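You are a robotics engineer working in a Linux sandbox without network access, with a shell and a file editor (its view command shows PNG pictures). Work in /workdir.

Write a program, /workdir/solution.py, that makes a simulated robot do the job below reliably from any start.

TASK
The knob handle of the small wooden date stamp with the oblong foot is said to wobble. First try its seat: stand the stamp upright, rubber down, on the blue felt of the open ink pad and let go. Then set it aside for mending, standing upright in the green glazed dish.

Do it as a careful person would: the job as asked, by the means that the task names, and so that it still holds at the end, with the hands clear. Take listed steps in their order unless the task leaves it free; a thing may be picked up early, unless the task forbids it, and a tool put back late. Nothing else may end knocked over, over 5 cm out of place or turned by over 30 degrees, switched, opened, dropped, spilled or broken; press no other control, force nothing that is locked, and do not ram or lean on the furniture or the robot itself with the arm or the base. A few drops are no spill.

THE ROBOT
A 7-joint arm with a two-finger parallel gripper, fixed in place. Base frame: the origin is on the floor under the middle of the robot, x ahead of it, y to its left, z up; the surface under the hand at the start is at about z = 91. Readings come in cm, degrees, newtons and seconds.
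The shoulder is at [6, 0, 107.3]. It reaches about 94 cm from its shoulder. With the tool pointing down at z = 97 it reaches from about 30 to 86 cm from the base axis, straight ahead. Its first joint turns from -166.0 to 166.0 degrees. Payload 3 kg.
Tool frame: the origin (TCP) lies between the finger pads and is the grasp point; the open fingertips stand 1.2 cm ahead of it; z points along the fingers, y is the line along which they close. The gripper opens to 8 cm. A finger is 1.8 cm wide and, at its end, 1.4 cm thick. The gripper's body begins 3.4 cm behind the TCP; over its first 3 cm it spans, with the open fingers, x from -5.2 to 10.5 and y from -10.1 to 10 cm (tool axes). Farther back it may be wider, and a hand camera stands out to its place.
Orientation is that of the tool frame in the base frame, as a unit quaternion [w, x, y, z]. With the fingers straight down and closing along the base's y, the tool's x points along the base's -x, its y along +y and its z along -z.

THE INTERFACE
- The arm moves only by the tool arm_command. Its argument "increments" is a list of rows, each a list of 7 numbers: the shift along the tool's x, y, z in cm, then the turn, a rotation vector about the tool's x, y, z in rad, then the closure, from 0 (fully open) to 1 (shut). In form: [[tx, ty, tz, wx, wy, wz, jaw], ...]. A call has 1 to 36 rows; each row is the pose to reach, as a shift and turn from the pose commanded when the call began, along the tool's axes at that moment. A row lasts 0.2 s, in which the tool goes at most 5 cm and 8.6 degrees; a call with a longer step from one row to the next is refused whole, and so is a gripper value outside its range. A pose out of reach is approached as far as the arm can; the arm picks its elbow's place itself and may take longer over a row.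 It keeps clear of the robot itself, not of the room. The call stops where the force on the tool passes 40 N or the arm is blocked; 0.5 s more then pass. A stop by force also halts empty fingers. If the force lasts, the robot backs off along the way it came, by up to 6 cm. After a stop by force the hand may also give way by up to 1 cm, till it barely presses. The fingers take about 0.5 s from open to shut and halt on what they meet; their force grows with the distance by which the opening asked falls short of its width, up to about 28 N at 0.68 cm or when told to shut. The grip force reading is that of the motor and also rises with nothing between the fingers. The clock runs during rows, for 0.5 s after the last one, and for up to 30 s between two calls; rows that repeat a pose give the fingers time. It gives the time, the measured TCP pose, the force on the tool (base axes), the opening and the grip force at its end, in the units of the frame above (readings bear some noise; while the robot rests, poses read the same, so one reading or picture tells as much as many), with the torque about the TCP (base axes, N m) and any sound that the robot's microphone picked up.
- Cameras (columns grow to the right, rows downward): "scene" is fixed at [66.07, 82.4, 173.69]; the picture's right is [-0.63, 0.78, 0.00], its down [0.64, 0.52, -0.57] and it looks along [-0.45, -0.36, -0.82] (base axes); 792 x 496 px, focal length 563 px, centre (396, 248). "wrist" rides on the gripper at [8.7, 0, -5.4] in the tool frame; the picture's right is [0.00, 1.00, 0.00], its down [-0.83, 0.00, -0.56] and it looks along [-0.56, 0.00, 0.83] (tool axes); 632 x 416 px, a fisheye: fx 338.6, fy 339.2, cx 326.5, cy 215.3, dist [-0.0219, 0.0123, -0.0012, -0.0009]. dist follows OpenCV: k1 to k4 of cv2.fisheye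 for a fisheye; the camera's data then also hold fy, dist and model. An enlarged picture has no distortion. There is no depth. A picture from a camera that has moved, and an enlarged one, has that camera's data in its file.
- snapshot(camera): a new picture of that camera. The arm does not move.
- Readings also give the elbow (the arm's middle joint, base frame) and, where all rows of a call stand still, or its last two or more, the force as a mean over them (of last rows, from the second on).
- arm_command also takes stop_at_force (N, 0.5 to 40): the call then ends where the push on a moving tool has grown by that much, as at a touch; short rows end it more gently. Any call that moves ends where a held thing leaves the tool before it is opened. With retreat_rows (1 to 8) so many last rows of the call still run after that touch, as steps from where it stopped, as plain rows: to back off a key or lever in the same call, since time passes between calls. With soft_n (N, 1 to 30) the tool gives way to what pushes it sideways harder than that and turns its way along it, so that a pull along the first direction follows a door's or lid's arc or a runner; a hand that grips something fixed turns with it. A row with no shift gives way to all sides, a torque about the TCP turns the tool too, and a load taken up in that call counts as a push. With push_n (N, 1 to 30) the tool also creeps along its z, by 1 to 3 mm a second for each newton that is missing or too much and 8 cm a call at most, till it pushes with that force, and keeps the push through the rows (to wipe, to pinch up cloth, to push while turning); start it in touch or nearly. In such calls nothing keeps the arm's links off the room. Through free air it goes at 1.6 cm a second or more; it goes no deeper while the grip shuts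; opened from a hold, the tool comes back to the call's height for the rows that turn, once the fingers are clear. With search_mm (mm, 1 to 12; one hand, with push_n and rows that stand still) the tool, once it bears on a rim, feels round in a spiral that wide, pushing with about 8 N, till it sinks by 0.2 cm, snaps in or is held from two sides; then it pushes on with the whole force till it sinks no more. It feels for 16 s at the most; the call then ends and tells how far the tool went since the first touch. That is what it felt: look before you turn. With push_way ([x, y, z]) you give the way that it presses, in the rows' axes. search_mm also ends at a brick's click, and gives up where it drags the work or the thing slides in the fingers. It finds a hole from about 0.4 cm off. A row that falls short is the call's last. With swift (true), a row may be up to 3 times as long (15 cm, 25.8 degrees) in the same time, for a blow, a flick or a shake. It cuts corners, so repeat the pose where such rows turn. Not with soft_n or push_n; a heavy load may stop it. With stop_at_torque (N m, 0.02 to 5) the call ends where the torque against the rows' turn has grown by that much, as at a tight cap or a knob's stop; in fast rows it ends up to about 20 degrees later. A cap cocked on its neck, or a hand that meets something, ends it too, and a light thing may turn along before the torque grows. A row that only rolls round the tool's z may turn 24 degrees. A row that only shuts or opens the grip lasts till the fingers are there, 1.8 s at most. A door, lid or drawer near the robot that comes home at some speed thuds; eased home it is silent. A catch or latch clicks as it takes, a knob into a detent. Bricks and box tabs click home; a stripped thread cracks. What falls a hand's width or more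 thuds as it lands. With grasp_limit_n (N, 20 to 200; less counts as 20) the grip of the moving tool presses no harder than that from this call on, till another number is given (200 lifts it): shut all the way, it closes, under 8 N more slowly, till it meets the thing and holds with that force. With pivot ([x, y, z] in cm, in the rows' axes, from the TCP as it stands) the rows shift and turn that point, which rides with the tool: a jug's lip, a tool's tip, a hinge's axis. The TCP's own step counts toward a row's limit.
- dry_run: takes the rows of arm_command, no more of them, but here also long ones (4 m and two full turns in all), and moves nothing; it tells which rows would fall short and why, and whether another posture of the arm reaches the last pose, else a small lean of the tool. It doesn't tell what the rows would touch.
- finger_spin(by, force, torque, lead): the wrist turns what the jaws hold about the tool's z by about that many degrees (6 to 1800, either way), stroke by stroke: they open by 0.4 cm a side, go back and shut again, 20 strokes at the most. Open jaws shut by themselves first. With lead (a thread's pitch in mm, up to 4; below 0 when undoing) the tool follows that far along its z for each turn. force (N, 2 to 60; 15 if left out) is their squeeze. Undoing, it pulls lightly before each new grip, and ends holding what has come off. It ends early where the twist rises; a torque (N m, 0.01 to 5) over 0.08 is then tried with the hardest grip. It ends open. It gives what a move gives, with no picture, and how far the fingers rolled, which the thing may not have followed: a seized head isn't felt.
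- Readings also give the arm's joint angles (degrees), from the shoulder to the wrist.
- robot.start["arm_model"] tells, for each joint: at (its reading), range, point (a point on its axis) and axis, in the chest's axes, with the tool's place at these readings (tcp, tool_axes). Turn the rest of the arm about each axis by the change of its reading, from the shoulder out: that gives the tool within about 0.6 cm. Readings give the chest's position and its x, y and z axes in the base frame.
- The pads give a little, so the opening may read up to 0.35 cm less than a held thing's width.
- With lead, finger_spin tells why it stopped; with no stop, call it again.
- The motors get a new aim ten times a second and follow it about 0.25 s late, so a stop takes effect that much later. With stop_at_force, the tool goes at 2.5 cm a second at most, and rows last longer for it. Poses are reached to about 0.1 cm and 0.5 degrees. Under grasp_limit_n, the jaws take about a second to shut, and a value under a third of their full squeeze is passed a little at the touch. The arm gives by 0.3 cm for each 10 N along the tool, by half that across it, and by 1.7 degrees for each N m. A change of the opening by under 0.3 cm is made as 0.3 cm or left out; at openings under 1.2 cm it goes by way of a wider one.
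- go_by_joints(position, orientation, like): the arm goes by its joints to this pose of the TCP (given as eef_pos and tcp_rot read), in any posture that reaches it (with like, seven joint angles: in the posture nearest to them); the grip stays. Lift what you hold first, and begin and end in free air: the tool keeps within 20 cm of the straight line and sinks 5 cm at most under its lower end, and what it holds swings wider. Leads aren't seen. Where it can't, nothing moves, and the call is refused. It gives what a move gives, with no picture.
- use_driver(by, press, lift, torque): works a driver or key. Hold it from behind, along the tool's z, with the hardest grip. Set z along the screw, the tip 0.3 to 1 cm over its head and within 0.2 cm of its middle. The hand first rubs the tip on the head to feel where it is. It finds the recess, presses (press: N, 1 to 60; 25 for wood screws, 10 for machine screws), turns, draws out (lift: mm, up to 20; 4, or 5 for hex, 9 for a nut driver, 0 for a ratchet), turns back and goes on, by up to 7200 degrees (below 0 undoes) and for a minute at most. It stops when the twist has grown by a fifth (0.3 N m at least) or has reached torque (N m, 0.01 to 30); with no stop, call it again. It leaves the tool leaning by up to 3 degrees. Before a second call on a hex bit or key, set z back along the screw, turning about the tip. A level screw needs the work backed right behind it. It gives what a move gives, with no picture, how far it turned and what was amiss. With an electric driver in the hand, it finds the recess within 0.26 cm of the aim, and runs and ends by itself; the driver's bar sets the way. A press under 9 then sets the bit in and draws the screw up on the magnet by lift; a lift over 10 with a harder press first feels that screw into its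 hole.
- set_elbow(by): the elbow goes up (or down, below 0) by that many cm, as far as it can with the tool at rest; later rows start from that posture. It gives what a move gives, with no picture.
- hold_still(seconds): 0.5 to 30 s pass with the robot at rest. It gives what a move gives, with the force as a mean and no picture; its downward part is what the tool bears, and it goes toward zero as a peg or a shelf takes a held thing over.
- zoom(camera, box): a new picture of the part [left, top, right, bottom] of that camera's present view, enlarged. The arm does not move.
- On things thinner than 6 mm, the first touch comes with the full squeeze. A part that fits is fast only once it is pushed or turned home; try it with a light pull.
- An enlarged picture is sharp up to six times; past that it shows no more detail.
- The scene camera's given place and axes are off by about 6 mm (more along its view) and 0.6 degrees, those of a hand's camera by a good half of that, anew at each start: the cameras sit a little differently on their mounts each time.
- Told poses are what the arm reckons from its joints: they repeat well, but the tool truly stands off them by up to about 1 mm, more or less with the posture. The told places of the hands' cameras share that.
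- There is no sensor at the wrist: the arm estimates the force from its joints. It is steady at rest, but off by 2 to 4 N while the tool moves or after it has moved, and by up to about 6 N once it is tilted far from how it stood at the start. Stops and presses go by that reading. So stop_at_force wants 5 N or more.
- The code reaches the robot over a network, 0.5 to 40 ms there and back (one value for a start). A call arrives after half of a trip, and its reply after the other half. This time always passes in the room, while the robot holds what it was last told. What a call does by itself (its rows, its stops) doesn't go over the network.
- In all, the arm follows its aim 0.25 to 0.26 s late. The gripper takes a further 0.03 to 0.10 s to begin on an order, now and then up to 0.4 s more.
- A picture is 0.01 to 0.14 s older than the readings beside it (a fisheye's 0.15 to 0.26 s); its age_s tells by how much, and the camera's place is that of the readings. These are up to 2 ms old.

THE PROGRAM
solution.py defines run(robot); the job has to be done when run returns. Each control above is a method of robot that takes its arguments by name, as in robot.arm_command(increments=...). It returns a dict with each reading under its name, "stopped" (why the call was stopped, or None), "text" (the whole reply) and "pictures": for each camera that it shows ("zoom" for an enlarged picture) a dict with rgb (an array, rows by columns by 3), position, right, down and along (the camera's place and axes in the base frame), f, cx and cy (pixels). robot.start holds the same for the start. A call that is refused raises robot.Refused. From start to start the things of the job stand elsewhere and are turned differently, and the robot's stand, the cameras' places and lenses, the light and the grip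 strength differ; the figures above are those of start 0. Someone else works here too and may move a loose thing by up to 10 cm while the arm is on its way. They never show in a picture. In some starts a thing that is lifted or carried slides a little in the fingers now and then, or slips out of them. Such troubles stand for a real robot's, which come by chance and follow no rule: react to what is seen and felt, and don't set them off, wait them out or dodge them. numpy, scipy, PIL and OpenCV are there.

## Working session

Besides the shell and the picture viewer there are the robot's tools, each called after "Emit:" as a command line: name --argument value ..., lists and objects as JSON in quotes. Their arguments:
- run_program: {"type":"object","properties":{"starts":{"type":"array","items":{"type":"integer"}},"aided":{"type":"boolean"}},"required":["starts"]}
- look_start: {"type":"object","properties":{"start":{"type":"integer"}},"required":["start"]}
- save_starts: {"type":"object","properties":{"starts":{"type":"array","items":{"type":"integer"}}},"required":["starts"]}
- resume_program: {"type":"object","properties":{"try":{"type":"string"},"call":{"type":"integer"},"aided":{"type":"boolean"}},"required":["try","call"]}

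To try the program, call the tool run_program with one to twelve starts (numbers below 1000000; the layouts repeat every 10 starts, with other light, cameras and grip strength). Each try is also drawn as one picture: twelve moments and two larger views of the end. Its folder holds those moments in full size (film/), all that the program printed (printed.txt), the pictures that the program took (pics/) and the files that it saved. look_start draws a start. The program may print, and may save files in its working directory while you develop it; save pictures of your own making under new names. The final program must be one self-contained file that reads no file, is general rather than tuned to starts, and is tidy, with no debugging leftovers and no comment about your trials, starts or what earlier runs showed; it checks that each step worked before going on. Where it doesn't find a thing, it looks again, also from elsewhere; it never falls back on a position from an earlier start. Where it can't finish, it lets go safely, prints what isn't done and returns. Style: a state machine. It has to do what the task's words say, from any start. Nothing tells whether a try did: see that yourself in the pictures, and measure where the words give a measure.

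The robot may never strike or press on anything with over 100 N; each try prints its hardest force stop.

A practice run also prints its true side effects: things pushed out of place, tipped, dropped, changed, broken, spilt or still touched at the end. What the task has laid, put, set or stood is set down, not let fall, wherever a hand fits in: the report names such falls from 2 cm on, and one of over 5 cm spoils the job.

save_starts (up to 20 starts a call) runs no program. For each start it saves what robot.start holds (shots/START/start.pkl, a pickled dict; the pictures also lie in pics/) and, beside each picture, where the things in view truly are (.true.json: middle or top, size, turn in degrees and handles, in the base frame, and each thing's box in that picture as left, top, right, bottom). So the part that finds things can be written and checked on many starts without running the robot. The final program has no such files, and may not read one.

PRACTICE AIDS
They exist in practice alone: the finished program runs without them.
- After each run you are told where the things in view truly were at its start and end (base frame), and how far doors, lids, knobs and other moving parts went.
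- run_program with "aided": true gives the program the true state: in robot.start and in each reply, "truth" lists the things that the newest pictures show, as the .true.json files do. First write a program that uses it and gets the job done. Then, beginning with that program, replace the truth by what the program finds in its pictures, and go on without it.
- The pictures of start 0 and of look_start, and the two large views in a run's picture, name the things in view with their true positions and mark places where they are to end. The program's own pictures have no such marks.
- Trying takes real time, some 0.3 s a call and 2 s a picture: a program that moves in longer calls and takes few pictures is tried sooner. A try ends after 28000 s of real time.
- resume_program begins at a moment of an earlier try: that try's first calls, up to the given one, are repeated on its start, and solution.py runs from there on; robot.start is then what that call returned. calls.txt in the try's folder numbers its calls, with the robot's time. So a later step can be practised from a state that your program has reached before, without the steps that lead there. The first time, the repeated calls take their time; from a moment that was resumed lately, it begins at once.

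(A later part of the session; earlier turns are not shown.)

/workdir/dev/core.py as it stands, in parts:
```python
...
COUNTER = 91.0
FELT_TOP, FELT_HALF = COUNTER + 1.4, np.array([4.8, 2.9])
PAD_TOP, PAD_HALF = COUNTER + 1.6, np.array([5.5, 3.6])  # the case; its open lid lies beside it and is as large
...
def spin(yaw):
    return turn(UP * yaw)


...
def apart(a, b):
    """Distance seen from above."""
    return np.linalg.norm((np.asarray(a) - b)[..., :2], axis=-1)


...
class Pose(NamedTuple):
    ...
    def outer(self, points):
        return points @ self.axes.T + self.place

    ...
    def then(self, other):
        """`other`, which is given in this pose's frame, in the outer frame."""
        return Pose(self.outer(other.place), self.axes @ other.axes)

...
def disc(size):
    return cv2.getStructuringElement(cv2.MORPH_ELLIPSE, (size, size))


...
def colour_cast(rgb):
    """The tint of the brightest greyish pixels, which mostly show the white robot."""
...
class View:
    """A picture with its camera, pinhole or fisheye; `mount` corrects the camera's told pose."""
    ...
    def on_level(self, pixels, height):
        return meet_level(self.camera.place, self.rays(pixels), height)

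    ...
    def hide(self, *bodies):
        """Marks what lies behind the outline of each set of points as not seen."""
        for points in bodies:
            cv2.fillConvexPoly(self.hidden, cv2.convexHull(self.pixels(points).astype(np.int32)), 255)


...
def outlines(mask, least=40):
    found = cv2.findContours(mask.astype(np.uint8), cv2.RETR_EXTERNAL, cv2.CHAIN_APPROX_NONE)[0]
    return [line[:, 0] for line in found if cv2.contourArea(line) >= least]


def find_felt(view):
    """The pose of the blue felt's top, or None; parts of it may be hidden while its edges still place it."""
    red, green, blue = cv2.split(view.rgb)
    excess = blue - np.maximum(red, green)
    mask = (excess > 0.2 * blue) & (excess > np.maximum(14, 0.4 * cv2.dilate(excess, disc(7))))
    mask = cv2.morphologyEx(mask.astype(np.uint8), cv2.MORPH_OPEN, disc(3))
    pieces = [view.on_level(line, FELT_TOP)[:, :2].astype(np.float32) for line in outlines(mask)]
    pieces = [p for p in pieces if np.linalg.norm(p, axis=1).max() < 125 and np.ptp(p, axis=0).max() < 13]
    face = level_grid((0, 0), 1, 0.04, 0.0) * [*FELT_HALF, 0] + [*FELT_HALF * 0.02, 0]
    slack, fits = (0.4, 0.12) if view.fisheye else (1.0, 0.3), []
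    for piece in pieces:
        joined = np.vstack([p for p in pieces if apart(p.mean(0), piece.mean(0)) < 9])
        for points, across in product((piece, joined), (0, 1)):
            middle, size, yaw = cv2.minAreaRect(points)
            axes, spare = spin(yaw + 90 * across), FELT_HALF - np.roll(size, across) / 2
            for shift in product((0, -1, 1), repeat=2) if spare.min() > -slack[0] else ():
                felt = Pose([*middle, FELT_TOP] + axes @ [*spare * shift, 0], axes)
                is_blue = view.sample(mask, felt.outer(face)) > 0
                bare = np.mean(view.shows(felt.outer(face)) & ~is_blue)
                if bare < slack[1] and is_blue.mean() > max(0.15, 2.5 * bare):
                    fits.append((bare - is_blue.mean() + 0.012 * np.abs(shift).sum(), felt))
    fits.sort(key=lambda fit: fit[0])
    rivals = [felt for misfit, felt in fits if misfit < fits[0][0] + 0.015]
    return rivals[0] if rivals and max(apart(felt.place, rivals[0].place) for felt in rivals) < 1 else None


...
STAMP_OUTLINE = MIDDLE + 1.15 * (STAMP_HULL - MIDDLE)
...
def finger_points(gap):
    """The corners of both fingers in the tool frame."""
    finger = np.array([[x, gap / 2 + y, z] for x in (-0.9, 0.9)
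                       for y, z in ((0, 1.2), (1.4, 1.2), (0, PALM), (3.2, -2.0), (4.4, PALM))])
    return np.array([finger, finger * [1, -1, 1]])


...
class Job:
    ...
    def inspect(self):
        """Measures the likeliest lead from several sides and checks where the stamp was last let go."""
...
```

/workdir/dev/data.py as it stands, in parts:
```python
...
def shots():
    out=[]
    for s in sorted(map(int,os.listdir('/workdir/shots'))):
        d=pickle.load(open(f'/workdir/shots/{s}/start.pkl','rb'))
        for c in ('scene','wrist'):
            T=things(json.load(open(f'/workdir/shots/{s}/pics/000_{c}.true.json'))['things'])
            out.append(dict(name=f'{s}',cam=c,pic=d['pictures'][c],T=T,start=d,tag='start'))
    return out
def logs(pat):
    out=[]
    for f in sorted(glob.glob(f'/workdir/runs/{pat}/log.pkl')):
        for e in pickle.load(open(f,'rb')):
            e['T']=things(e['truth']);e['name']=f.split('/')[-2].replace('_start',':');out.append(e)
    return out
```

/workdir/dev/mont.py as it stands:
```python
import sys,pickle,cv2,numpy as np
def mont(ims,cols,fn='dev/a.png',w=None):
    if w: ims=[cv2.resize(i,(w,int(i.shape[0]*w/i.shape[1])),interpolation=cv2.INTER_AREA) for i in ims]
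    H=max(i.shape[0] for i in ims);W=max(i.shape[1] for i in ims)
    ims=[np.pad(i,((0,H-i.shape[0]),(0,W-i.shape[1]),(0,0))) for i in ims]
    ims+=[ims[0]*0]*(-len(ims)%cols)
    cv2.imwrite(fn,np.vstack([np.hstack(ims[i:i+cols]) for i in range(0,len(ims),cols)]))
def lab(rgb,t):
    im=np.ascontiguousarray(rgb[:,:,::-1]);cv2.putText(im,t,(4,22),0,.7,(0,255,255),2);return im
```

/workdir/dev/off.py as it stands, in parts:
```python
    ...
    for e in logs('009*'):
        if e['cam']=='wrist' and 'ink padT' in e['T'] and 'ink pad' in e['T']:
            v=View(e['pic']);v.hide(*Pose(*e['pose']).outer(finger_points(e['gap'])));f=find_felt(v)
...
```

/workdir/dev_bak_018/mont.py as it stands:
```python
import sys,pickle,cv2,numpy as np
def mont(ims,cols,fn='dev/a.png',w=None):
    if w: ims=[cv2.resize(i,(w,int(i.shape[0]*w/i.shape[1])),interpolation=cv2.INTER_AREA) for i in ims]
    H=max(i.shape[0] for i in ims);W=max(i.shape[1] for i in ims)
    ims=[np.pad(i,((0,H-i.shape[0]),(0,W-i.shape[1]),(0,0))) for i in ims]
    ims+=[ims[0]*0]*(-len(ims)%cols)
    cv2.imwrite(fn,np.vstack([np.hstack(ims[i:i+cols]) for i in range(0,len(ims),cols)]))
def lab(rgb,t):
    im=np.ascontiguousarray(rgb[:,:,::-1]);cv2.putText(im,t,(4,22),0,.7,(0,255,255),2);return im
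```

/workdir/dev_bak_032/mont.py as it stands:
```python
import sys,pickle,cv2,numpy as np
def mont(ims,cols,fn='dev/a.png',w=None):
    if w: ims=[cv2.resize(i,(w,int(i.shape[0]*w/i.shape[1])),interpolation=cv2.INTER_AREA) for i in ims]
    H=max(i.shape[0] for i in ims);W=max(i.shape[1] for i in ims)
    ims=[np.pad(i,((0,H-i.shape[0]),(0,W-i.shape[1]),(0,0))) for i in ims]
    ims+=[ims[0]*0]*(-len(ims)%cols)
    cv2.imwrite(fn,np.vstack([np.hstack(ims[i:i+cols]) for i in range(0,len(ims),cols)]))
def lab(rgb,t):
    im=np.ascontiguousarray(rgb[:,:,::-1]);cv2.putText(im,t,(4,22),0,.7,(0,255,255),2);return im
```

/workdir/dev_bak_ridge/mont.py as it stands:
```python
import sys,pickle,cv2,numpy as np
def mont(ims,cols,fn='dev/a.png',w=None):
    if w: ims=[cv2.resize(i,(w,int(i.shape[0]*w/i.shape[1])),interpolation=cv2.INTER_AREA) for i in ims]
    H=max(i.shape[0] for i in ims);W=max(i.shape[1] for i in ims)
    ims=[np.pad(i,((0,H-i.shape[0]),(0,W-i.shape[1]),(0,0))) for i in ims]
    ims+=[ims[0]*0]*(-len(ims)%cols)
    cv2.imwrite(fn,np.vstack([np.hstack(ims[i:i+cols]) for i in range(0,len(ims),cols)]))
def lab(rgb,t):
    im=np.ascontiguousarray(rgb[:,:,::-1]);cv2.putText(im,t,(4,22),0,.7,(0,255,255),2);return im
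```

View /workdir/dev/a.png

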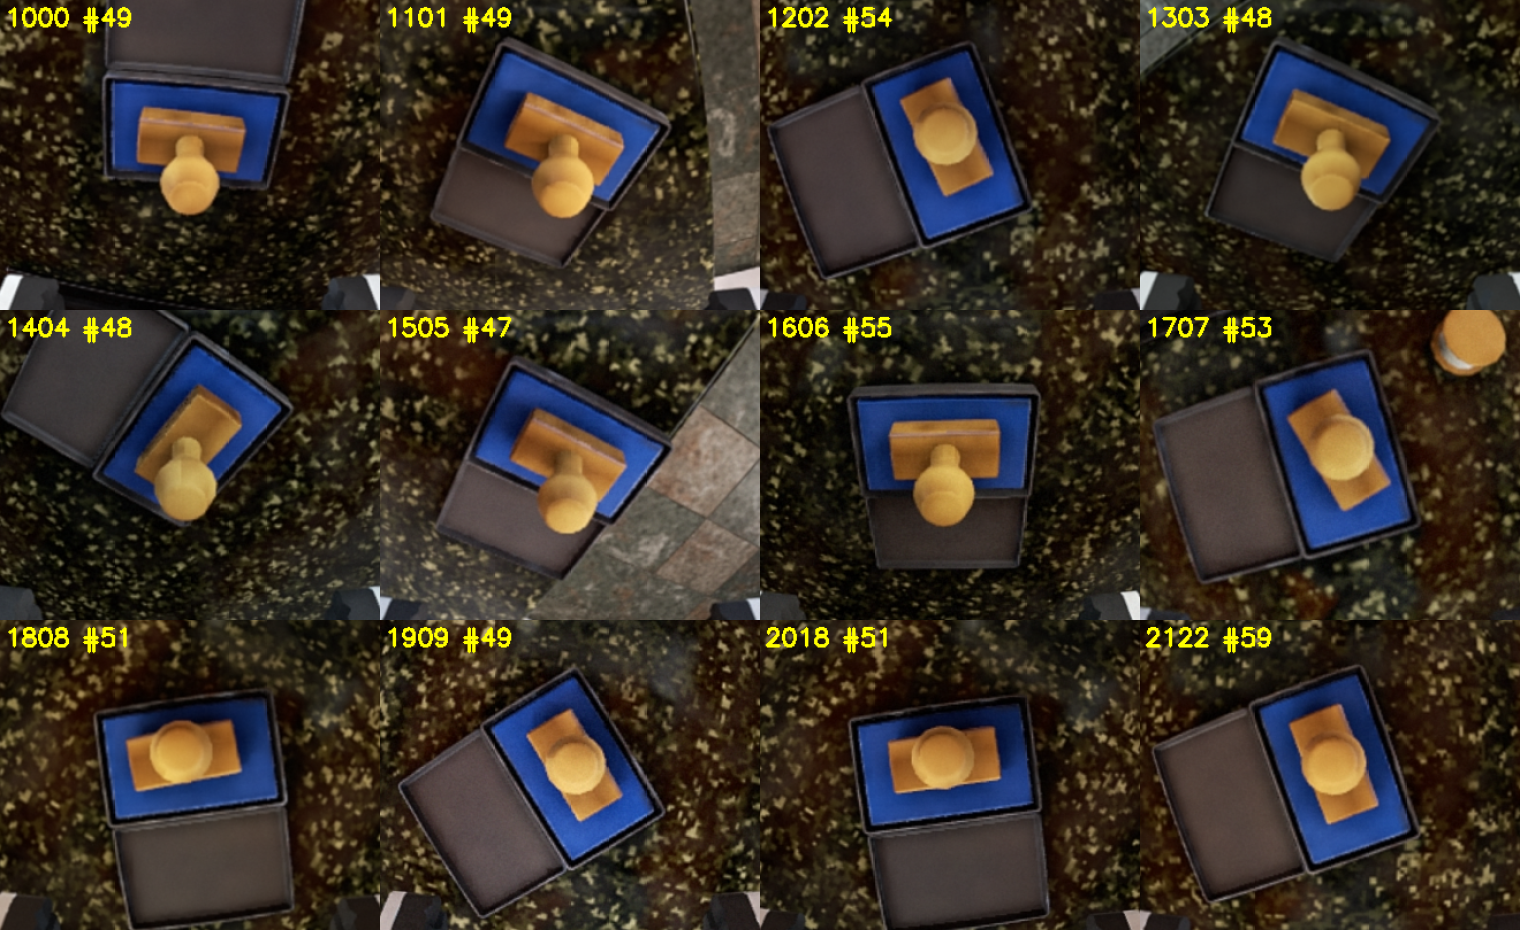

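Emit:
run_program --starts '[31870,47211,58342,63953,72464,85175,96786,104597,218308,329719,431848,547637]'

```text
start 31870: the program ran to its end; ended at 90 s after 76 calls; force stops 0; side effects: none; picture: runs/034_start31870/film.png
truly, at the start (base frame, cm): date stamp middle [33.7, 47.2, 94.5], turned -117.0 degrees; ink pad top [2.0, 72.4, 92.4], turned -171.0 degrees; quince bowl top [57.4, 41.7, 91.7], turned -31.0 degrees; ink pad middle [2.6, 68.8, 91.8], turned -171.0 degrees; wick reel middle [25.0, 66.7, 92.5], turned 0.0 degrees
truly, at the end (base frame, cm): date stamp middle [57.2, 41.4, 95.2], turned 148.0 degrees; ink pad top [2.0, 72.4, 92.4], turned -171.0 degrees; quince bowl top [57.4, 41.7, 91.7], turned -31.0 degrees; green glazed dish middle [57.4, 41.7, 94.1], turned -31.0 degrees
Done: the stamp stood free on the felt and now stands in the dish.

start 47211: the program ran to its end; ended at 90 s after 76 calls; force stops 0; side effects: none; picture: runs/034_start47211/film.png
truly, at the start (base frame, cm): date stamp middle [34.2, 32.8, 94.5], turned 141.0 degrees; ink pad top [0.2, 69.4, 92.4], turned 3.0 degrees; quince bowl top [56.2, 35.7, 91.7], turned 66.0 degrees; green glazed dish middle [56.2, 35.7, 94.1], turned 66.0 degrees; wick reel middle [49.0, 64.1, 92.5], turned -45.0 degrees
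truly, at the end (base frame, cm): date stamp middle [55.4, 35.8, 95.2], turned 123.0 degrees; ink pad top [0.2, 69.4, 92.4], turned 3.0 degrees; quince bowl top [56.2, 35.7, 91.7], turned 66.0 degrees; green glazed dish middle [56.2, 35.7, 94.1], turned 66.0 degrees; wick reel middle [49.0, 64.1, 92.5], turned -45.0 degrees
Done: the stamp stood free on the felt and now stands in the dish.

start 58342: the program ran to its end; ended at 118 s after 88 calls; force stops 0; side effects: none; picture: runs/034_start58342/film.png
truly, at the start (base frame, cm): date stamp middle [34.6, 41.0, 94.5], turned 69.0 degrees; ink pad top [49.6, 75.9, 92.4], turned 65.0 degrees; quince bowl top [73.7, 53.3, 91.7], turned 155.0 degrees
truly, at the end (base frame, cm): date stamp middle [74.1, 53.1, 95.2], turned -146.0 degrees; ink pad top [49.6, 75.9, 92.4], turned 65.0 degrees; quince bowl top [73.7, 53.3, 91.7], turned 155.0 degrees; green glazed dish middle [73.7, 53.3, 94.1], turned 155.0 degrees; wick reel middle [57.7, 62.5, 92.5], turned -45.0 degrees
Done: the stamp stood free on the felt and now stands in the dish.

start 63953: the program ran to its end; ended at 85 s after 74 calls; force stops 0; side effects: none; picture: runs/034_start63953/film.png
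truly, at the start (base frame, cm): date stamp middle [37.7, 29.5, 94.5], turned 120.0 degrees; ink pad top [16.0, 54.1, 92.4], turned -101.0 degrees; quince bowl top [67.5, 38.5, 91.7], turned 108.0 degrees; green glazed dish middle [67.5, 38.5, 94.1], turned 108.0 degrees
truly, at the end (base frame, cm): date stamp middle [67.4, 38.3, 95.2], turned 30.0 degrees; ink pad top [15.9, 54.1, 92.4], turned -101.0 degrees; quince bowl top [67.5, 38.5, 91.7], turned 108.0 degrees; green glazed dish middle [67.5, 38.5, 94.1], turned 108.0 degrees; wick reel middle [51.9, 66.0, 92.5], turned -45.0 degrees
Done: the stamp stood free on the felt and now stands in the dish.

start 72464: the program ran to its end; ended at 88 s after 77 calls; force stops 0; side effects: none; picture: runs/034_start72464/film.png
truly, at the start (base frame, cm): date stamp middle [45.8, 42.0, 94.5], turned 96.0 degrees; ink pad top [34.1, 69.8, 92.4], turned -125.0 degrees; quince bowl top [58.0, 20.0, 91.7], turned 150.0 degrees; green glazed dish middle [58.0, 20.0, 94.1], turned 150.0 degrees; wick reel middle [49.3, 63.8, 92.5], turned -45.0 degrees
truly, at the end (base frame, cm): date stamp middle [57.8, 19.9, 95.2], turned 6.0 degrees; ink pad top [34.1, 69.8, 92.4], turned -125.0 degrees; quince bowl top [58.0, 20.0, 91.7], turned 150.0 degrees; green glazed dish middle [58.0, 20.0, 94.1], turned 150.0 degrees
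Done: the stamp stood free on the felt and now stands in the dish.

start 85175: the program ran to its end; ended at 90 s after 74 calls; force stops 0; side effects: none; picture: runs/034_start85175/film.png
truly, at the start (base frame, cm): date stamp middle [51.6, 8.7, 94.5], turned 116.0 degrees; ink pad top [46.0, 48.8, 92.4], turned 1.0 degrees; quince bowl top [66.2, -13.0, 91.7], turned 122.0 degrees; ink pad middle [45.9, 52.4, 91.8], turned 1.0 degrees
truly, at the end (base frame, cm): date stamp middle [66.8, -13.7, 95.2], turned 121.0 degrees; ink pad top [46.0, 48.8, 92.4], turned 1.0 degrees; quince bowl top [66.2, -13.0, 91.7], turned 122.0 degrees; green glazed dish middle [66.2, -13.0, 94.1], turned 122.0 degrees
Done: the stamp stood free on the felt and now stands in the dish.

start 96786: the program ran to its end; ended at 99 s after 80 calls; force stops 0; side effects: none; picture: runs/034_start96786/film.png
truly, at the start (base frame, cm): date stamp middle [40.6, 43.6, 94.5], turned -157.0 degrees; ink pad top [21.9, 74.6, 92.4], turned -15.0 degrees; quince bowl top [70.8, 42.0, 91.7], turned -82.0 degrees; wick reel middle [52.4, 53.6, 92.5], turned -45.0 degrees; green glazed dish middle [70.8, 42.0, 94.1], turned -82.0 degrees
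truly, at the end (base frame, cm): date stamp middle [70.7, 41.7, 95.2], turned 121.0 degrees; ink pad top [21.9, 74.6, 92.4], turned -15.0 degrees; quince bowl top [70.8, 42.0, 91.7], turned -82.0 degrees; green glazed dish middle [70.8, 42.0, 94.1], turned -82.0 degrees; wick reel middle [52.4, 53.6, 92.5], turned -45.0 degrees
Done: the stamp stood free on the felt and now stands in the dish.

start 104597: the program ran to its end; ended at 108 s after 83 calls; force stops 0; side effects: none; picture: runs/034_start104597/film.png
truly, at the start (base frame, cm): date stamp middle [47.9, 40.1, 94.5], turned 152.0 degrees; ink pad top [49.3, 77.2, 92.4], turned 46.0 degrees; quince bowl top [69.9, 53.4, 91.7], turned 4.0 degrees
truly, at the end (base frame, cm): date stamp middle [69.8, 52.9, 95.2], turned -155.0 degrees; ink pad top [49.3, 77.2, 92.4], turned 46.0 degrees; quince bowl top [69.9, 53.4, 91.7], turned 4.0 degrees; green glazed dish middle [69.9, 53.4, 94.1], turned 4.0 degrees; wick reel middle [59.5, 73.7, 92.5], turned -45.0 degrees; ink pad middle [46.7, 79.7, 91.8], turned 46.0 degrees
Done: the stamp stood free on the felt and now stands in the dish.

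start 218308: the program ran to its end; ended at 106 s after 80 calls; force stops 0; side effects: none; picture: runs/034_start218308/film.png
truly, at the start (base frame, cm): date stamp middle [15.1, 63.6, 94.5], turned -29.0 degrees; ink pad top [12.5, 89.4, 92.4], turned 173.0 degrees; quince bowl top [38.5, 46.5, 91.7], turned 66.0 degrees; green glazed dish middle [38.5, 46.5, 94.1], turned 66.0 degrees
truly, at the end (base frame, cm): date stamp middle [38.6, 46.9, 95.2], turned -35.0 degrees; ink pad top [12.5, 89.4, 92.4], turned 173.0 degrees; quince bowl top [38.5, 46.5, 91.7], turned 66.0 degrees; green glazed dish middle [38.5, 46.5, 94.1], turned 66.0 degrees; wick reel middle [33.9, 79.3, 92.5], turned -45.0 degrees
Done: the stamp stood free on the felt and now stands in the dish.

start 329719: the program ran to its end; ended at 119 s after 90 calls; force stops 0; side effects: none; picture: runs/034_start329719/film.png
truly, at the start (base frame, cm): date stamp middle [18.7, 39.1, 94.5], turned -153.0 degrees; ink pad top [16.0, 83.0, 92.4], turned 91.0 degrees; quince bowl top [55.6, 41.0, 91.7], turned -25.0 degrees; wick reel middle [31.9, 60.3, 92.5], turned -45.0 degrees; ink pad middle [12.4, 82.9, 91.8], turned 91.0 degrees
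truly, at the end (base frame, cm): date stamp middle [18.7, 39.1, 94.5], turned -153.0 degrees; ink pad top [16.0, 83.0, 92.4], turned 91.0 degrees; quince bowl top [55.6, 41.0, 91.7], turned -25.0 degrees; ink pad middle [12.4, 82.9, 91.8], turned 91.0 degrees; wick reel middle [31.9, 60.3, 92.5], turned -45.0 degrees
Not done: trying the seat on the felt, and standing the stamp in the dish (not found: felt).

start 431848: the program ran to its end; ended at 106 s after 80 calls; force stops 0; side effects: none; picture: runs/034_start431848/film.png
truly, at the start (base frame, cm): date stamp middle [15.0, 63.6, 94.5], turned -29.0 degrees; ink pad top [12.4, 89.4, 92.4], turned 173.0 degrees; quince bowl top [38.5, 46.5, 91.7], turned 66.0 degrees; green glazed dish middle [38.5, 46.5, 94.1], turned 66.0 degrees
truly, at the end (base frame, cm): date stamp middle [38.5, 46.6, 95.2], turned -38.0 degrees; ink pad top [12.4, 89.4, 92.4], turned 173.0 degrees; quince bowl top [38.5, 46.5, 91.7], turned 66.0 degrees; green glazed dish middle [38.5, 46.5, 94.1], turned 66.0 degrees; wick reel middle [33.8, 79.3, 92.5], turned -45.0 degrees
Done: the stamp stood free on the felt and now stands in the dish.

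start 547637: the program ran to its end; ended at 112 s after 84 calls; force stops 0; side effects: none; picture: runs/034_start547637/film.png
truly, at the start (base frame, cm): date stamp middle [47.9, 40.1, 94.5], turned 152.0 degrees; ink pad top [49.3, 77.2, 92.4], turned 46.0 degrees; quince bowl top [69.9, 53.4, 91.7], turned 4.0 degrees
truly, at the end (base frame, cm): date stamp middle [70.1, 53.2, 95.2], turned -160.0 degrees; ink pad top [49.3, 77.2, 92.4], turned 46.0 degrees; quince bowl top [69.9, 53.4, 91.7], turned 4.0 degrees; green glazed dish middle [69.9, 53.4, 94.1], turned 4.0 degrees; wick reel middle [59.5, 73.7, 92.5], turned -45.0 degrees; ink pad middle [46.8, 79.7, 91.8], turned 46.0 degrees
Done: the stamp stood free on the felt and now stands in the dish.
```

Emit:
run_program --starts '[612340,723451,834562,945673,156784,267895,378906,489017,590128,701239,812349,923451]'

```text
start 612340: the program ran to its end; ended at 88 s after 77 calls; force stops 0; side effects: none; picture: runs/035_start612340/film.png
truly, at the start (base frame, cm): date stamp middle [33.7, 47.2, 94.5], turned -117.0 degrees; ink pad top [2.0, 72.4, 92.4], turned -171.0 degrees; quince bowl top [57.4, 41.7, 91.7], turned -31.0 degrees; green glazed dish middle [57.4, 41.7, 94.1], turned -31.0 degrees
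truly, at the end (base frame, cm): date stamp middle [57.4, 41.5, 95.2], turned 143.0 degrees; ink pad top [2.0, 72.4, 92.4], turned -171.0 degrees; quince bowl top [57.4, 41.7, 91.7], turned -31.0 degrees; green glazed dish middle [57.4, 41.7, 94.1], turned -31.0 degrees
Done: the stamp stood free on the felt and now stands in the dish.

start 723451: the program ran to its end; ended at 90 s after 75 calls; force stops 0; side effects: none; picture: runs/035_start723451/film.png
truly, at the start (base frame, cm): date stamp middle [34.2, 32.8, 94.5], turned 141.0 degrees; ink pad top [0.2, 69.4, 92.4], turned 3.0 degrees; quince bowl top [56.2, 35.7, 91.7], turned 66.0 degrees; green glazed dish middle [56.2, 35.7, 94.1], turned 66.0 degrees
truly, at the end (base frame, cm): date stamp middle [55.5, 35.7, 95.2], turned 115.0 degrees; ink pad top [0.2, 69.4, 92.4], turned 3.0 degrees; quince bowl top [56.2, 35.7, 91.7], turned 66.0 degrees; green glazed dish middle [56.2, 35.7, 94.1], turned 66.0 degrees; wick reel middle [49.0, 64.1, 92.5], turned -45.0 degrees
Done: the stamp stood free on the felt and now stands in the dish.

start 834562: the program ran to its end; ended at 113 s after 83 calls; force stops 0; side effects: none; picture: runs/035_start834562/film.png
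truly, at the start (base frame, cm): date stamp middle [34.6, 40.9, 94.5], turned 69.0 degrees; ink pad top [49.6, 75.9, 92.4], turned 65.0 degrees; quince bowl top [73.8, 53.2, 91.7], turned 155.0 degrees
truly, at the end (base frame, cm): date stamp middle [73.7, 53.2, 95.2], turned -137.0 degrees; ink pad top [49.6, 75.9, 92.4], turned 64.0 degrees; quince bowl top [73.8, 53.2, 91.7], turned 155.0 degrees; green glazed dish middle [73.8, 53.2, 94.1], turned 155.0 degrees; wick reel middle [57.8, 62.4, 92.5], turned -45.0 degrees
Done: the stamp stood free on the felt and now stands in the dish.

start 945673: the program ran to its end; ended at 90 s after 75 calls; force stops 0; side effects: none; picture: runs/035_start945673/film.png
truly, at the start (base frame, cm): date stamp middle [37.7, 29.5, 94.5], turned 120.0 degrees; ink pad top [15.9, 54.1, 92.4], turned -101.0 degrees; quince bowl top [67.5, 38.6, 91.7], turned 108.0 degrees
truly, at the end (base frame, cm): date stamp middle [67.3, 38.1, 95.2], turned 31.0 degrees; ink pad top [15.9, 54.2, 92.4], turned -101.0 degrees; quince bowl top [67.5, 38.6, 91.7], turned 108.0 degrees; green glazed dish middle [67.5, 38.6, 94.1], turned 108.0 degrees; wick reel middle [51.9, 66.1, 92.5], turned -45.0 degrees
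Done: the stamp stood free on the felt and now stands in the dish.

start 156784: the program ran to its end; ended at 103 s after 90 calls; force stops 0; side effects: none; picture: runs/035_start156784/film.png
truly, at the start (base frame, cm): date stamp middle [45.8, 42.0, 94.5], turned 96.0 degrees; ink pad top [34.1, 69.8, 92.4], turned -125.0 degrees; quince bowl top [58.0, 20.0, 91.7], turned 150.0 degrees; green glazed dish middle [58.0, 20.0, 94.1], turned 150.0 degrees
truly, at the end (base frame, cm): date stamp middle [58.1, 19.8, 95.2], turned 5.0 degrees; ink pad top [34.1, 69.8, 92.4], turned -125.0 degrees; quince bowl top [58.0, 20.0, 91.7], turned 150.0 degrees; green glazed dish middle [58.0, 20.0, 94.1], turned 150.0 degrees
Done: the stamp stood free on the felt and now stands in the dish.

start 267895: the program ran to its end; ended at 90 s after 75 calls; force stops 0; side effects: none; picture: runs/035_start267895/film.png
truly, at the start (base frame, cm): date stamp middle [51.6, 8.7, 94.5], turned 116.0 degrees; ink pad top [46.0, 48.8, 92.4], turned 1.0 degrees; quince bowl top [66.2, -13.0, 91.7], turned 122.0 degrees; ink pad middle [45.9, 52.4, 91.8], turned 1.0 degrees; wick reel middle [62.4, 15.0, 92.5], turned -90.0 degrees
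truly, at the end (base frame, cm): date stamp middle [67.0, -13.6, 95.2], turned 120.0 degrees; ink pad top [46.0, 48.8, 92.4], turned 1.0 degrees; quince bowl top [66.2, -13.0, 91.7], turned 122.0 degrees; green glazed dish middle [66.2, -13.0, 94.1], turned 122.0 degrees; wick reel middle [62.4, 15.0, 92.5], turned -90.0 degrees
Done: the stamp stood free on the felt and now stands in the dish.

start 378906: the program ran to its end; ended at 105 s after 84 calls; force stops 0; side effects: none; picture: runs/035_start378906/film.png
truly, at the start (base frame, cm): date stamp middle [40.6, 43.6, 94.5], turned -157.0 degrees; ink pad top [21.9, 74.6, 92.4], turned -15.0 degrees; quince bowl top [70.8, 41.9, 91.7], turned -82.0 degrees; wick reel middle [52.5, 53.6, 92.5], turned -45.0 degrees; green glazed dish middle [70.8, 41.9, 94.1], turned -82.0 degrees
truly, at the end (base frame, cm): date stamp middle [70.3, 41.5, 95.2], turned 5.0 degrees; ink pad top [21.9, 74.7, 92.4], turned -15.0 degrees; quince bowl top [70.8, 41.9, 91.7], turned -82.0 degrees; green glazed dish middle [70.8, 41.9, 94.1], turned -82.0 degrees; wick reel middle [52.5, 53.6, 92.5], turned -45.0 degrees
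Done: the stamp stood free on the felt and now stands in the dish.

start 489017: the program ran to its end; ended at 112 s after 83 calls; force stops 0; side effects: none; picture: runs/035_start489017/film.png
truly, at the start (base frame, cm): date stamp middle [47.9, 40.1, 94.5], turned 152.0 degrees; ink pad top [49.3, 77.2, 92.4], turned 46.0 degrees; quince bowl top [69.9, 53.4, 91.7], turned 4.0 degrees
truly, at the end (base frame, cm): date stamp middle [69.5, 52.9, 95.2], turned -165.0 degrees; ink pad top [49.3, 77.2, 92.4], turned 46.0 degrees; quince bowl top [69.9, 53.4, 91.7], turned 4.0 degrees; green glazed dish middle [69.9, 53.4, 94.1], turned 4.0 degrees; wick reel middle [59.5, 73.7, 92.5], turned -45.0 degrees; ink pad middle [46.8, 79.7, 91.8], turned 46.0 degrees
Done: the stamp stood free on the felt and now stands in the dish.

start 590128: the program ran to its end; ended at 107 s after 80 calls; force stops 0; side effects: none; picture: runs/035_start590128/film.png
truly, at the start (base frame, cm): date stamp middle [15.1, 63.6, 94.5], turned -29.0 degrees; ink pad top [12.5, 89.4, 92.4], turned 173.0 degrees; quince bowl top [38.5, 46.5, 91.7], turned 66.0 degrees
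truly, at the end (base frame, cm): date stamp middle [38.4, 46.4, 95.2], turned -127.0 degrees; ink pad top [12.4, 89.4, 92.4], turned 173.0 degrees; quince bowl top [38.5, 46.5, 91.7], turned 66.0 degrees; green glazed dish middle [38.5, 46.5, 94.1], turned 66.0 degrees; wick reel middle [33.9, 79.3, 92.5], turned -45.0 degrees
Done: the stamp stood free on the felt and now stands in the dish.

start 701239: the program ran to its end; ended at 136 s after 114 calls; force stops 0; side effects: none; picture: runs/035_start701239/film.png
truly, at the start (base frame, cm): date stamp middle [18.7, 39.1, 94.5], turned -153.0 degrees; ink pad top [16.1, 82.9, 92.4], turned 91.0 degrees; quince bowl top [55.6, 40.9, 91.7], turned -25.0 degrees; wick reel middle [32.0, 60.2, 92.5], turned -45.0 degrees
truly, at the end (base frame, cm): date stamp middle [55.8, 41.3, 95.2], turned -134.0 degrees; ink pad top [16.1, 82.9, 92.4], turned 91.0 degrees; quince bowl top [55.6, 40.9, 91.7], turned -25.0 degrees; green glazed dish middle [55.6, 40.9, 94.1], turned -25.0 degrees; wick reel middle [32.0, 60.2, 92.5], turned -45.0 degrees
The stamp slipped out of the fingers; looking for it.
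Done: the stamp stood free on the felt and now stands in the dish.

start 812349: the program ran to its end; ended at 102 s after 79 calls; force stops 0; side effects: none; picture: runs/035_start812349/film.png
truly, at the start (base frame, cm): date stamp middle [18.7, 39.1, 94.5], turned -153.0 degrees; ink pad top [16.1, 82.9, 92.4], turned 91.0 degrees; quince bowl top [55.6, 40.9, 91.7], turned -25.0 degrees; wick reel middle [32.0, 60.2, 92.5], turned -45.0 degrees; green glazed dish middle [55.6, 40.9, 94.1], turned -25.0 degrees
truly, at the end (base frame, cm): date stamp middle [55.6, 41.3, 95.2], turned -131.0 degrees; ink pad top [16.1, 83.0, 92.4], turned 91.0 degrees; quince bowl top [55.6, 40.9, 91.7], turned -25.0 degrees; green glazed dish middle [55.6, 40.9, 94.1], turned -25.0 degrees; wick reel middle [32.0, 60.2, 92.5], turned -45.0 degrees
Done: the stamp stood free on the felt and now stands in the dish.

start 923451: the program ran to its end; ended at 91 s after 76 calls; force stops 0; side effects: none; picture: runs/035_start923451/film.png
truly, at the start (base frame, cm): date stamp middle [34.2, 32.8, 94.5], turned 140.0 degrees; ink pad top [0.2, 69.4, 92.4], turned 3.0 degrees; quince bowl top [56.2, 35.7, 91.7], turned 66.0 degrees; green glazed dish middle [56.2, 35.7, 94.1], turned 66.0 degrees; ink pad middle [0.1, 73.0, 91.8], turned 3.0 degrees
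truly, at the end (base frame, cm): date stamp middle [55.3, 35.7, 95.2], turned 123.0 degrees; ink pad top [0.2, 69.4, 92.4], turned 3.0 degrees; quince bowl top [56.2, 35.7, 91.7], turned 66.0 degrees; green glazed dish middle [56.2, 35.7, 94.1], turned 66.0 degrees; wick reel middle [49.1, 64.1, 92.5], turned -45.0 degrees
Done: the stamp stood free on the felt and now stands in the dish.
```

```bash
cd /workdir && cp solution.py sol_v33.py && ls runs/034_start329719/pics/*.png | xargs -n1 basename | tr '\n' ' '; python - <<'E'
import sys,glob,os;sys.path.insert(0,'dev')
from mont import *
fs=sorted(glob.glob('runs/034_start329719/pics/*.png'))[:12]
mont([lab(cv2.imread(f)[:,:,::-1],os.path.basename(f)) for f in fs],4,w=400)
E
```

```text
000_scene.png 000_wrist.png 001_scene.png 006_wrist.png 011_wrist.png 016_wrist.png 017_scene.png 022_wrist.png 026_wrist.png 027_scene.png 031_wrist.png 036_wrist.png 037_scene.png 042_wrist.png 047_wrist.png 048_scene.png 053_wrist.png 058_wrist.png 059_scene.png 064_wrist.png 069_wrist.png 070_scene.png 075_wrist.png 080_wrist.png 081_scene.png 086_wrist.png 091_wrist.png 092_scene.png 096_wrist.png 101_wrist.png 102_scene.png 106_wrist.png 
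```

View /workdir/dev/a.png

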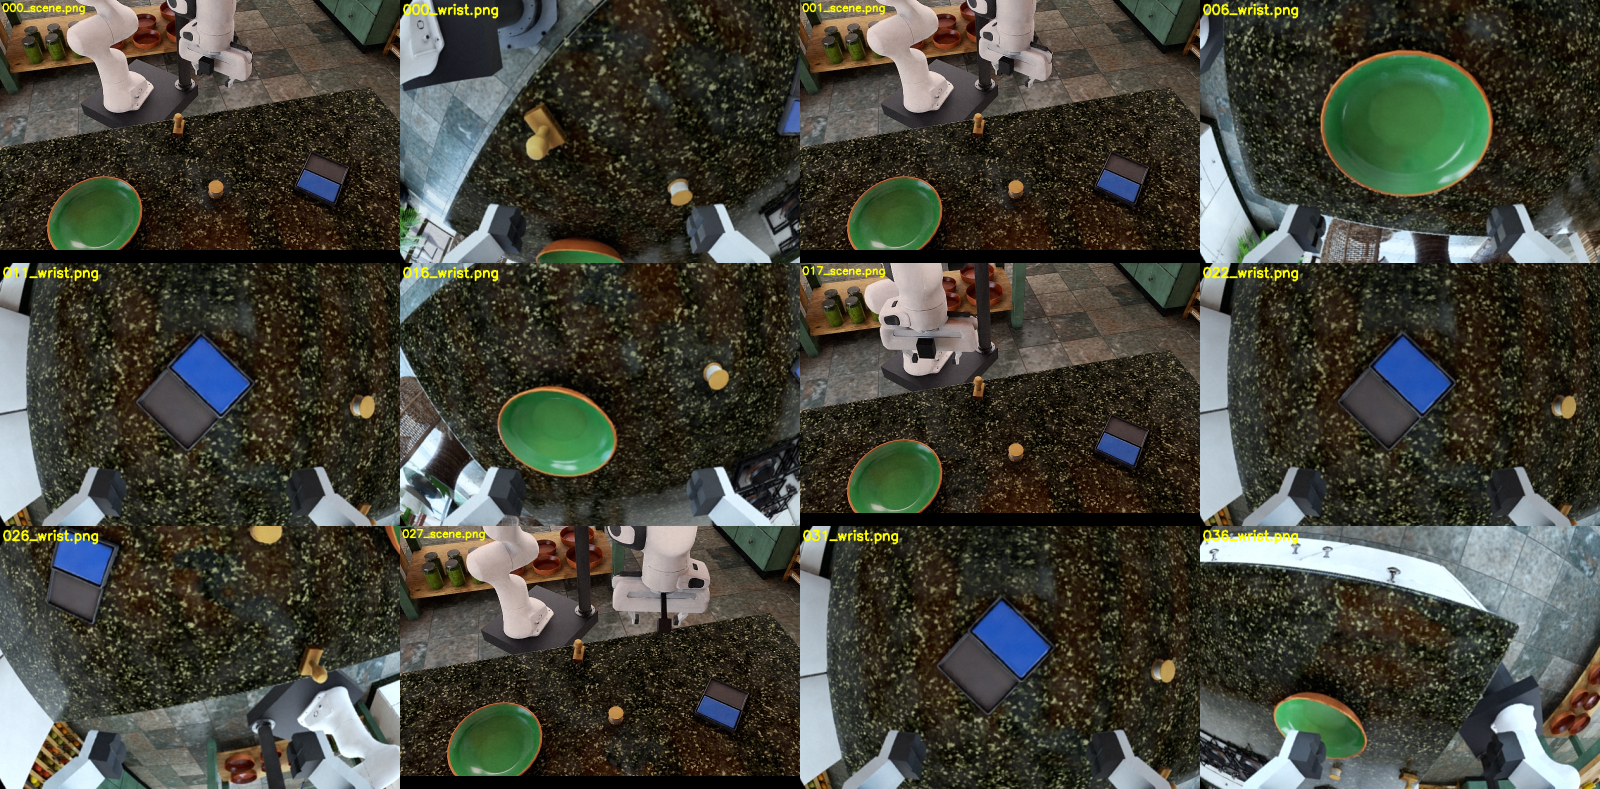

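```bash
cd /workdir && cat runs/034_start329719/pics/011_wrist.json | head -c 900; echo; cat > dev/pic.py <<'E'
import sys,json,glob,os;sys.path.insert(0,'dev')
from core import *
np.set_printoptions(precision=2,suppress=True,linewidth=200)
def load(f):
    d=json.load(open(f[:-4]+'.json'));d['rgb']=cv2.imread(f)[:,:,::-1].copy();return d
E
python - <<'E'
import sys;sys.path.insert(0,'dev')
from pic import *
for n in ('011','022','031'):
    v=View(load(f'runs/034_start329719/pics/{n}_wrist.png'))
    print(n,find_felt(v))
    red, green, blue = cv2.split(v.rgb)
    excess = blue - np.maximum(red, green)
    mask = (excess > 0.2 * blue) & (excess > np.maximum(14, 0.4 * cv2.dilate(excess, disc(7))))
    mask = cv2.morphologyEx(mask.astype(np.uint8), cv2.MORPH_OPEN, disc(3))
    for line in outlines(mask):
        p=v.on_level(line,FELT_TOP)[:,:2].astype(np.float32);print('  ',len(line),cv2.minAreaRect(p))
E
```

```text
{"position": [14.48, 82.46, 124.39], "right": [0.7072, -0.707, 0.0025], "down": [-0.7051, -0.7053, 0.0736], "along": [-0.0503, -0.0538, -0.9973], "f": 338.6, "cx": 326.5, "cy": 215.3, "fy": 339.2, "dist": [-0.0219, 0.0123, -0.0012, -0.0009], "model": "fisheye", "age_s": 0.209}
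011 None
   259 ((15.900006294250488, 82.89767456054688), (6.697705268859863, 10.456256866455078), 1.2780377864837646)
022 None
   256 ((15.874194145202637, 82.87490844726562), (6.659104347229004, 10.449800491333008), 0.9454303979873657)
031 None
   262 ((15.863951683044434, 82.88252258300781), (6.6507720947265625, 10.453863143920898), 1.1713886260986328)
```

```bash
cd /workdir && cat > dev/t_feltsize.py <<'E'
import sys;sys.path.insert(0,'dev')
from pic import *
from mont import *
def fmask(v):
    red, green, blue = cv2.split(v.rgb)
    excess = blue - np.maximum(red, green)
    mask = (excess > 0.2 * blue) & (excess > np.maximum(14, 0.4 * cv2.dilate(excess, disc(7))))
    return cv2.morphologyEx(mask.astype(np.uint8), cv2.MORPH_OPEN, disc(3)),excess
R=[]
for d in sorted(glob.glob('runs/0[123]*_start*')):
    for f in sorted(glob.glob(d+'/pics/0[01]*_wrist.png'))[1:4]:
        v=View(load(f));m,e=fmask(v)
        for line in outlines(m,2000):
            p=v.on_level(line,FELT_TOP)[:,:2].astype(np.float32);c,s,a=cv2.minAreaRect(p);s=sorted(s)
            if apart(np.array(c),v.camera.place[:2])<20 and 4<s[0]<9 and 8<s[1]<13 and cv2.contourArea(p)>40: R.append((*s,v.camera.place[2],f))
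A=np.array([r[:3] for r in R]);print(len(A),np.percentile(A[:,:2],[0,1,10,50,90,99,100],axis=0))
for r in sorted(R,key=lambda r:-r[0])[:6]: print(np.array(r[:3]),r[3])
f='runs/034_start329719/pics/011_wrist.png';v=View(load(f));m,e=fmask(v)
im=np.clip(v.rgb,0,255).astype(np.uint8)[90:260,220:420];k=5
im=cv2.resize(im,None,fx=k,fy=k,interpolation=0);cv2.drawContours(im,cv2.findContours(cv2.resize(m[90:260,220:420],None,fx=k,fy=k,interpolation=0),0,1)[0],-1,(255,255,0),1)
cv2.imwrite('dev/a.png',im[:,:,::-1]);print(v.rgb[170,270:295].round(),colour_cast(load(f)['rgb'][-69:].astype(np.float32)))
E
python dev/t_feltsize.py
```

```text
99 [[ 6.14  9.25]
 [ 6.14  9.72]
 [ 6.23  9.87]
 [ 6.36 10.07]
 [ 6.47 10.23]
 [ 6.56 10.4 ]
 [ 6.7  10.46]]
[  6.7   10.46 124.39] runs/034_start329719/pics/011_wrist.png
[  6.56  10.4  124.37] runs/033_start1707/pics/012_wrist.png
[  6.52  10.2  124.36] runs/027_start900079/pics/009_wrist.png
[  6.52  10.29 120.38] runs/011_start15/pics/008_wrist.png
[  6.51  10.15 120.45] runs/027_start63/pics/009_wrist.png
[  6.5   10.23 120.33] runs/019_start53/pics/009_wrist.png
[[ 71.  66.  67.]
 [ 52.  49.  51.]
 [ 32.  30.  34.]
 [ 16.  17.  24.]
 [ 13.  17.  28.]
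 [ 24.  31.  51.]
 [ 44.  54.  86.]
 [ 59.  75. 122.]
 [ 64.  88. 149.]
 [ 62.  93. 166.]
 [ 57.  93. 176.]
 [ 54.  93. 181.]
 [ 52.  93. 185.]
 [ 50.  94. 186.]
 [ 50.  94. 187.]
 [ 49.  94. 187.]
 [ 47.  93. 187.]
 [ 45.  92. 186.]
 [ 46.  92. 186.]
 [ 46.  93. 186.]
 [ 46.  93. 186.]
 [ 45.  93. 187.]
 [ 45.  94. 188.]
 [ 44.  94. 188.]
 [ 44.  94. 187.]] [0.93 1.   1.05]
```

View /workdir/dev/a.png

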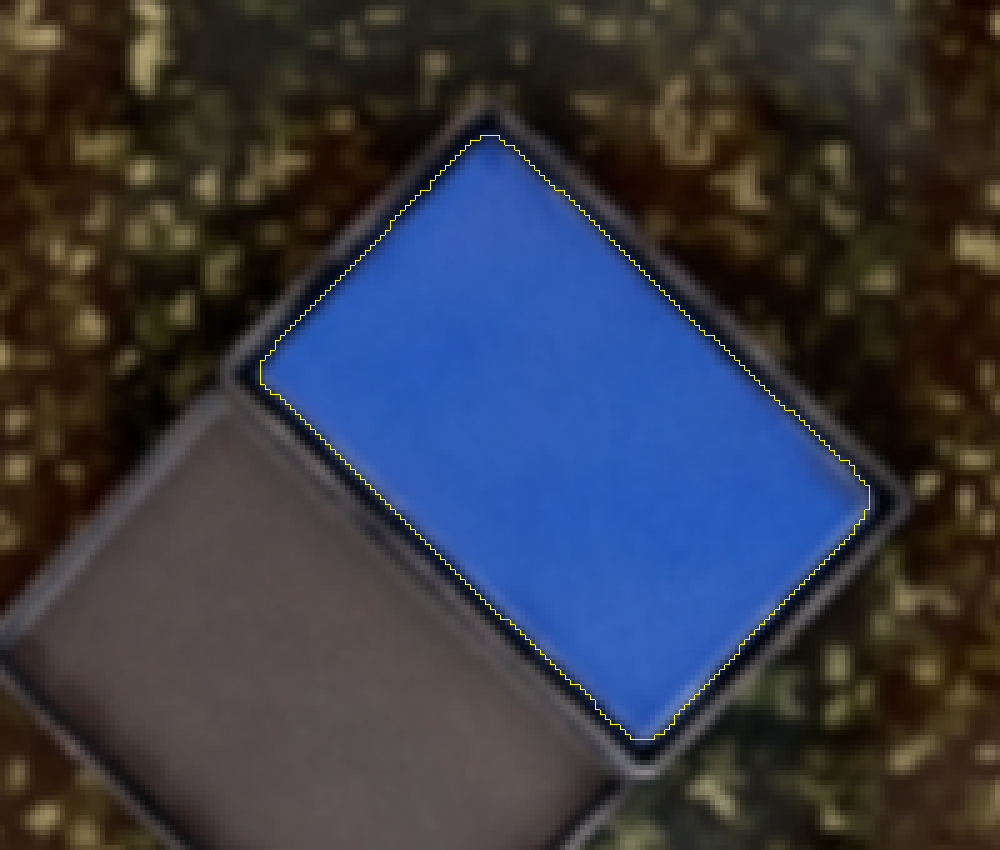

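```bash
cd /workdir && nproc && cat > dev/t_felt2.py <<'E'
import sys;sys.path.insert(0,'dev')
import core,inspect
from off import *
src=inspect.getsource(core.find_felt)
def variant(half,slack):
    g=dict(core.__dict__);g['FELT_HALF']=np.array(half)
    exec(src.replace('(0.4, 0.12) if view.fisheye else (1.0, 0.3)',slack),g);return g['find_felt']
V={'old':variant([4.8,2.9],'(0.4, 0.12) if view.fisheye else (1.0, 0.3)'),
   '5.0/3.1':variant([5.0,3.1],'(0.55, 0.12) if view.fisheye else (0.9, 0.3)'),
   '5.0/3.1b':variant([5.0,3.1],'(0.55, 0.15) if view.fisheye else (0.9, 0.33)'),
   '4.9/3.05':variant([4.9,3.05],'(0.65, 0.13) if view.fisheye else (1.0, 0.3)')}
import collections
S=collections.defaultdict(lambda:collections.defaultdict(list))
def one(e):
    t=e['T'].get('ink padT')
    v=View(e['pic'],Pose(*e['mount'])) if e.get('mount') and e['cam']=='wrist' else View(e['pic'])
    kind=e['cam']
    if e['cam']=='wrist' and 'pose' in e:
        hp=Pose(*e['pose']);v.hide(*hp.outer(finger_points(e['gap'])))
        if e['jaw']==1 and e['gap']>.8 and e['held']: v.hide(hp.then(Pose(*e['held'])).outer(STAMP_OUTLINE));kind='carry'
        elif e['tag']=='inspect':
            s=e['T'].get('date stamp')
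            if s and s['tilt']<5: v.hide(Pose(np.array(s['centre'])-[0,0,3.5],spin(s['yaw'])).outer(STAMP_OUTLINE))
            kind='inspect'
        elif e['tag']!='survey': return
    if t is None: return
    if e['cam']=='wrist' and apart(t['top'],v.camera.place)>1.2*(v.camera.place[2]-92.4): return
    for k,f in V.items():
        r=f(v);S[kind][k].append(np.nan if r is None else apart(r.place,t['top']))
for pat in ('018*','019*','027*','031*'):
    for f in sorted(glob.glob('runs/'+pat)):
        for e in logs(os.path.basename(f)): one(e)
for e in shots():
    if e['cam']=='scene': one(e)
for kind in S:
    for k,a in S[kind].items():
        a=np.array(a);print(kind,k,len(a),'found',np.isfinite(a).sum(),np.nanpercentile(a,[50,90,99,100]))
E
python dev/t_felt2.py
grep -h " fit" runs/0{18,19,27,30,31,32}_*/trace.txt | grep -E " n2 tilt[0-7] " | sed -E 's/.*match([0-9.]+).*/\1/' | sort -n | awk '{a[NR]=$1} END{print "upright match n",NR,"min",a[1],a[2],a[3],a[4],"p5",a[int(NR*.05)],"median",a[int(NR/2)]}'
```

```text
2
scene old 530 found 477 [1.34 5.18 5.24 5.26]
scene 5.0/3.1 530 found 475 [1.35 5.09 5.16 5.18]
scene 5.0/3.1b 530 found 475 [1.35 5.09 5.16 5.18]
scene 4.9/3.05 530 found 476 [1.35 5.12 5.18 5.2 ]
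wrist old 106 found 105 [0.15 0.55 0.97 1.2 ]
wrist 5.0/3.1 106 found 105 [0.15 0.54 0.84 1.2 ]
wrist 5.0/3.1b 106 found 105 [0.15 0.54 0.84 1.2 ]
wrist 4.9/3.05 106 found 105 [0.15 0.54 0.88 1.2 ]
carry old 134 found 127 [0.31 0.48 0.72 0.75]
carry 5.0/3.1 134 found 129 [0.17 0.29 0.38 0.39]
carry 5.0/3.1b 134 found 129 [0.17 0.29 0.38 0.39]
carry 4.9/3.05 134 found 129 [0.19 0.32 0.4  0.6 ]
inspect old 120 found 105 [0.21 0.49 0.67 0.69]
inspect 5.0/3.1 120 found 106 [0.17 0.29 0.64 0.67]
inspect 5.0/3.1b 120 found 106 [0.17 0.29 0.64 0.67]
inspect 4.9/3.05 120 found 106 [0.17 0.29 0.64 0.67]
upright match n 209 min 0.80 0.80 0.80 0.82 p5 0.83 median 0.89
```

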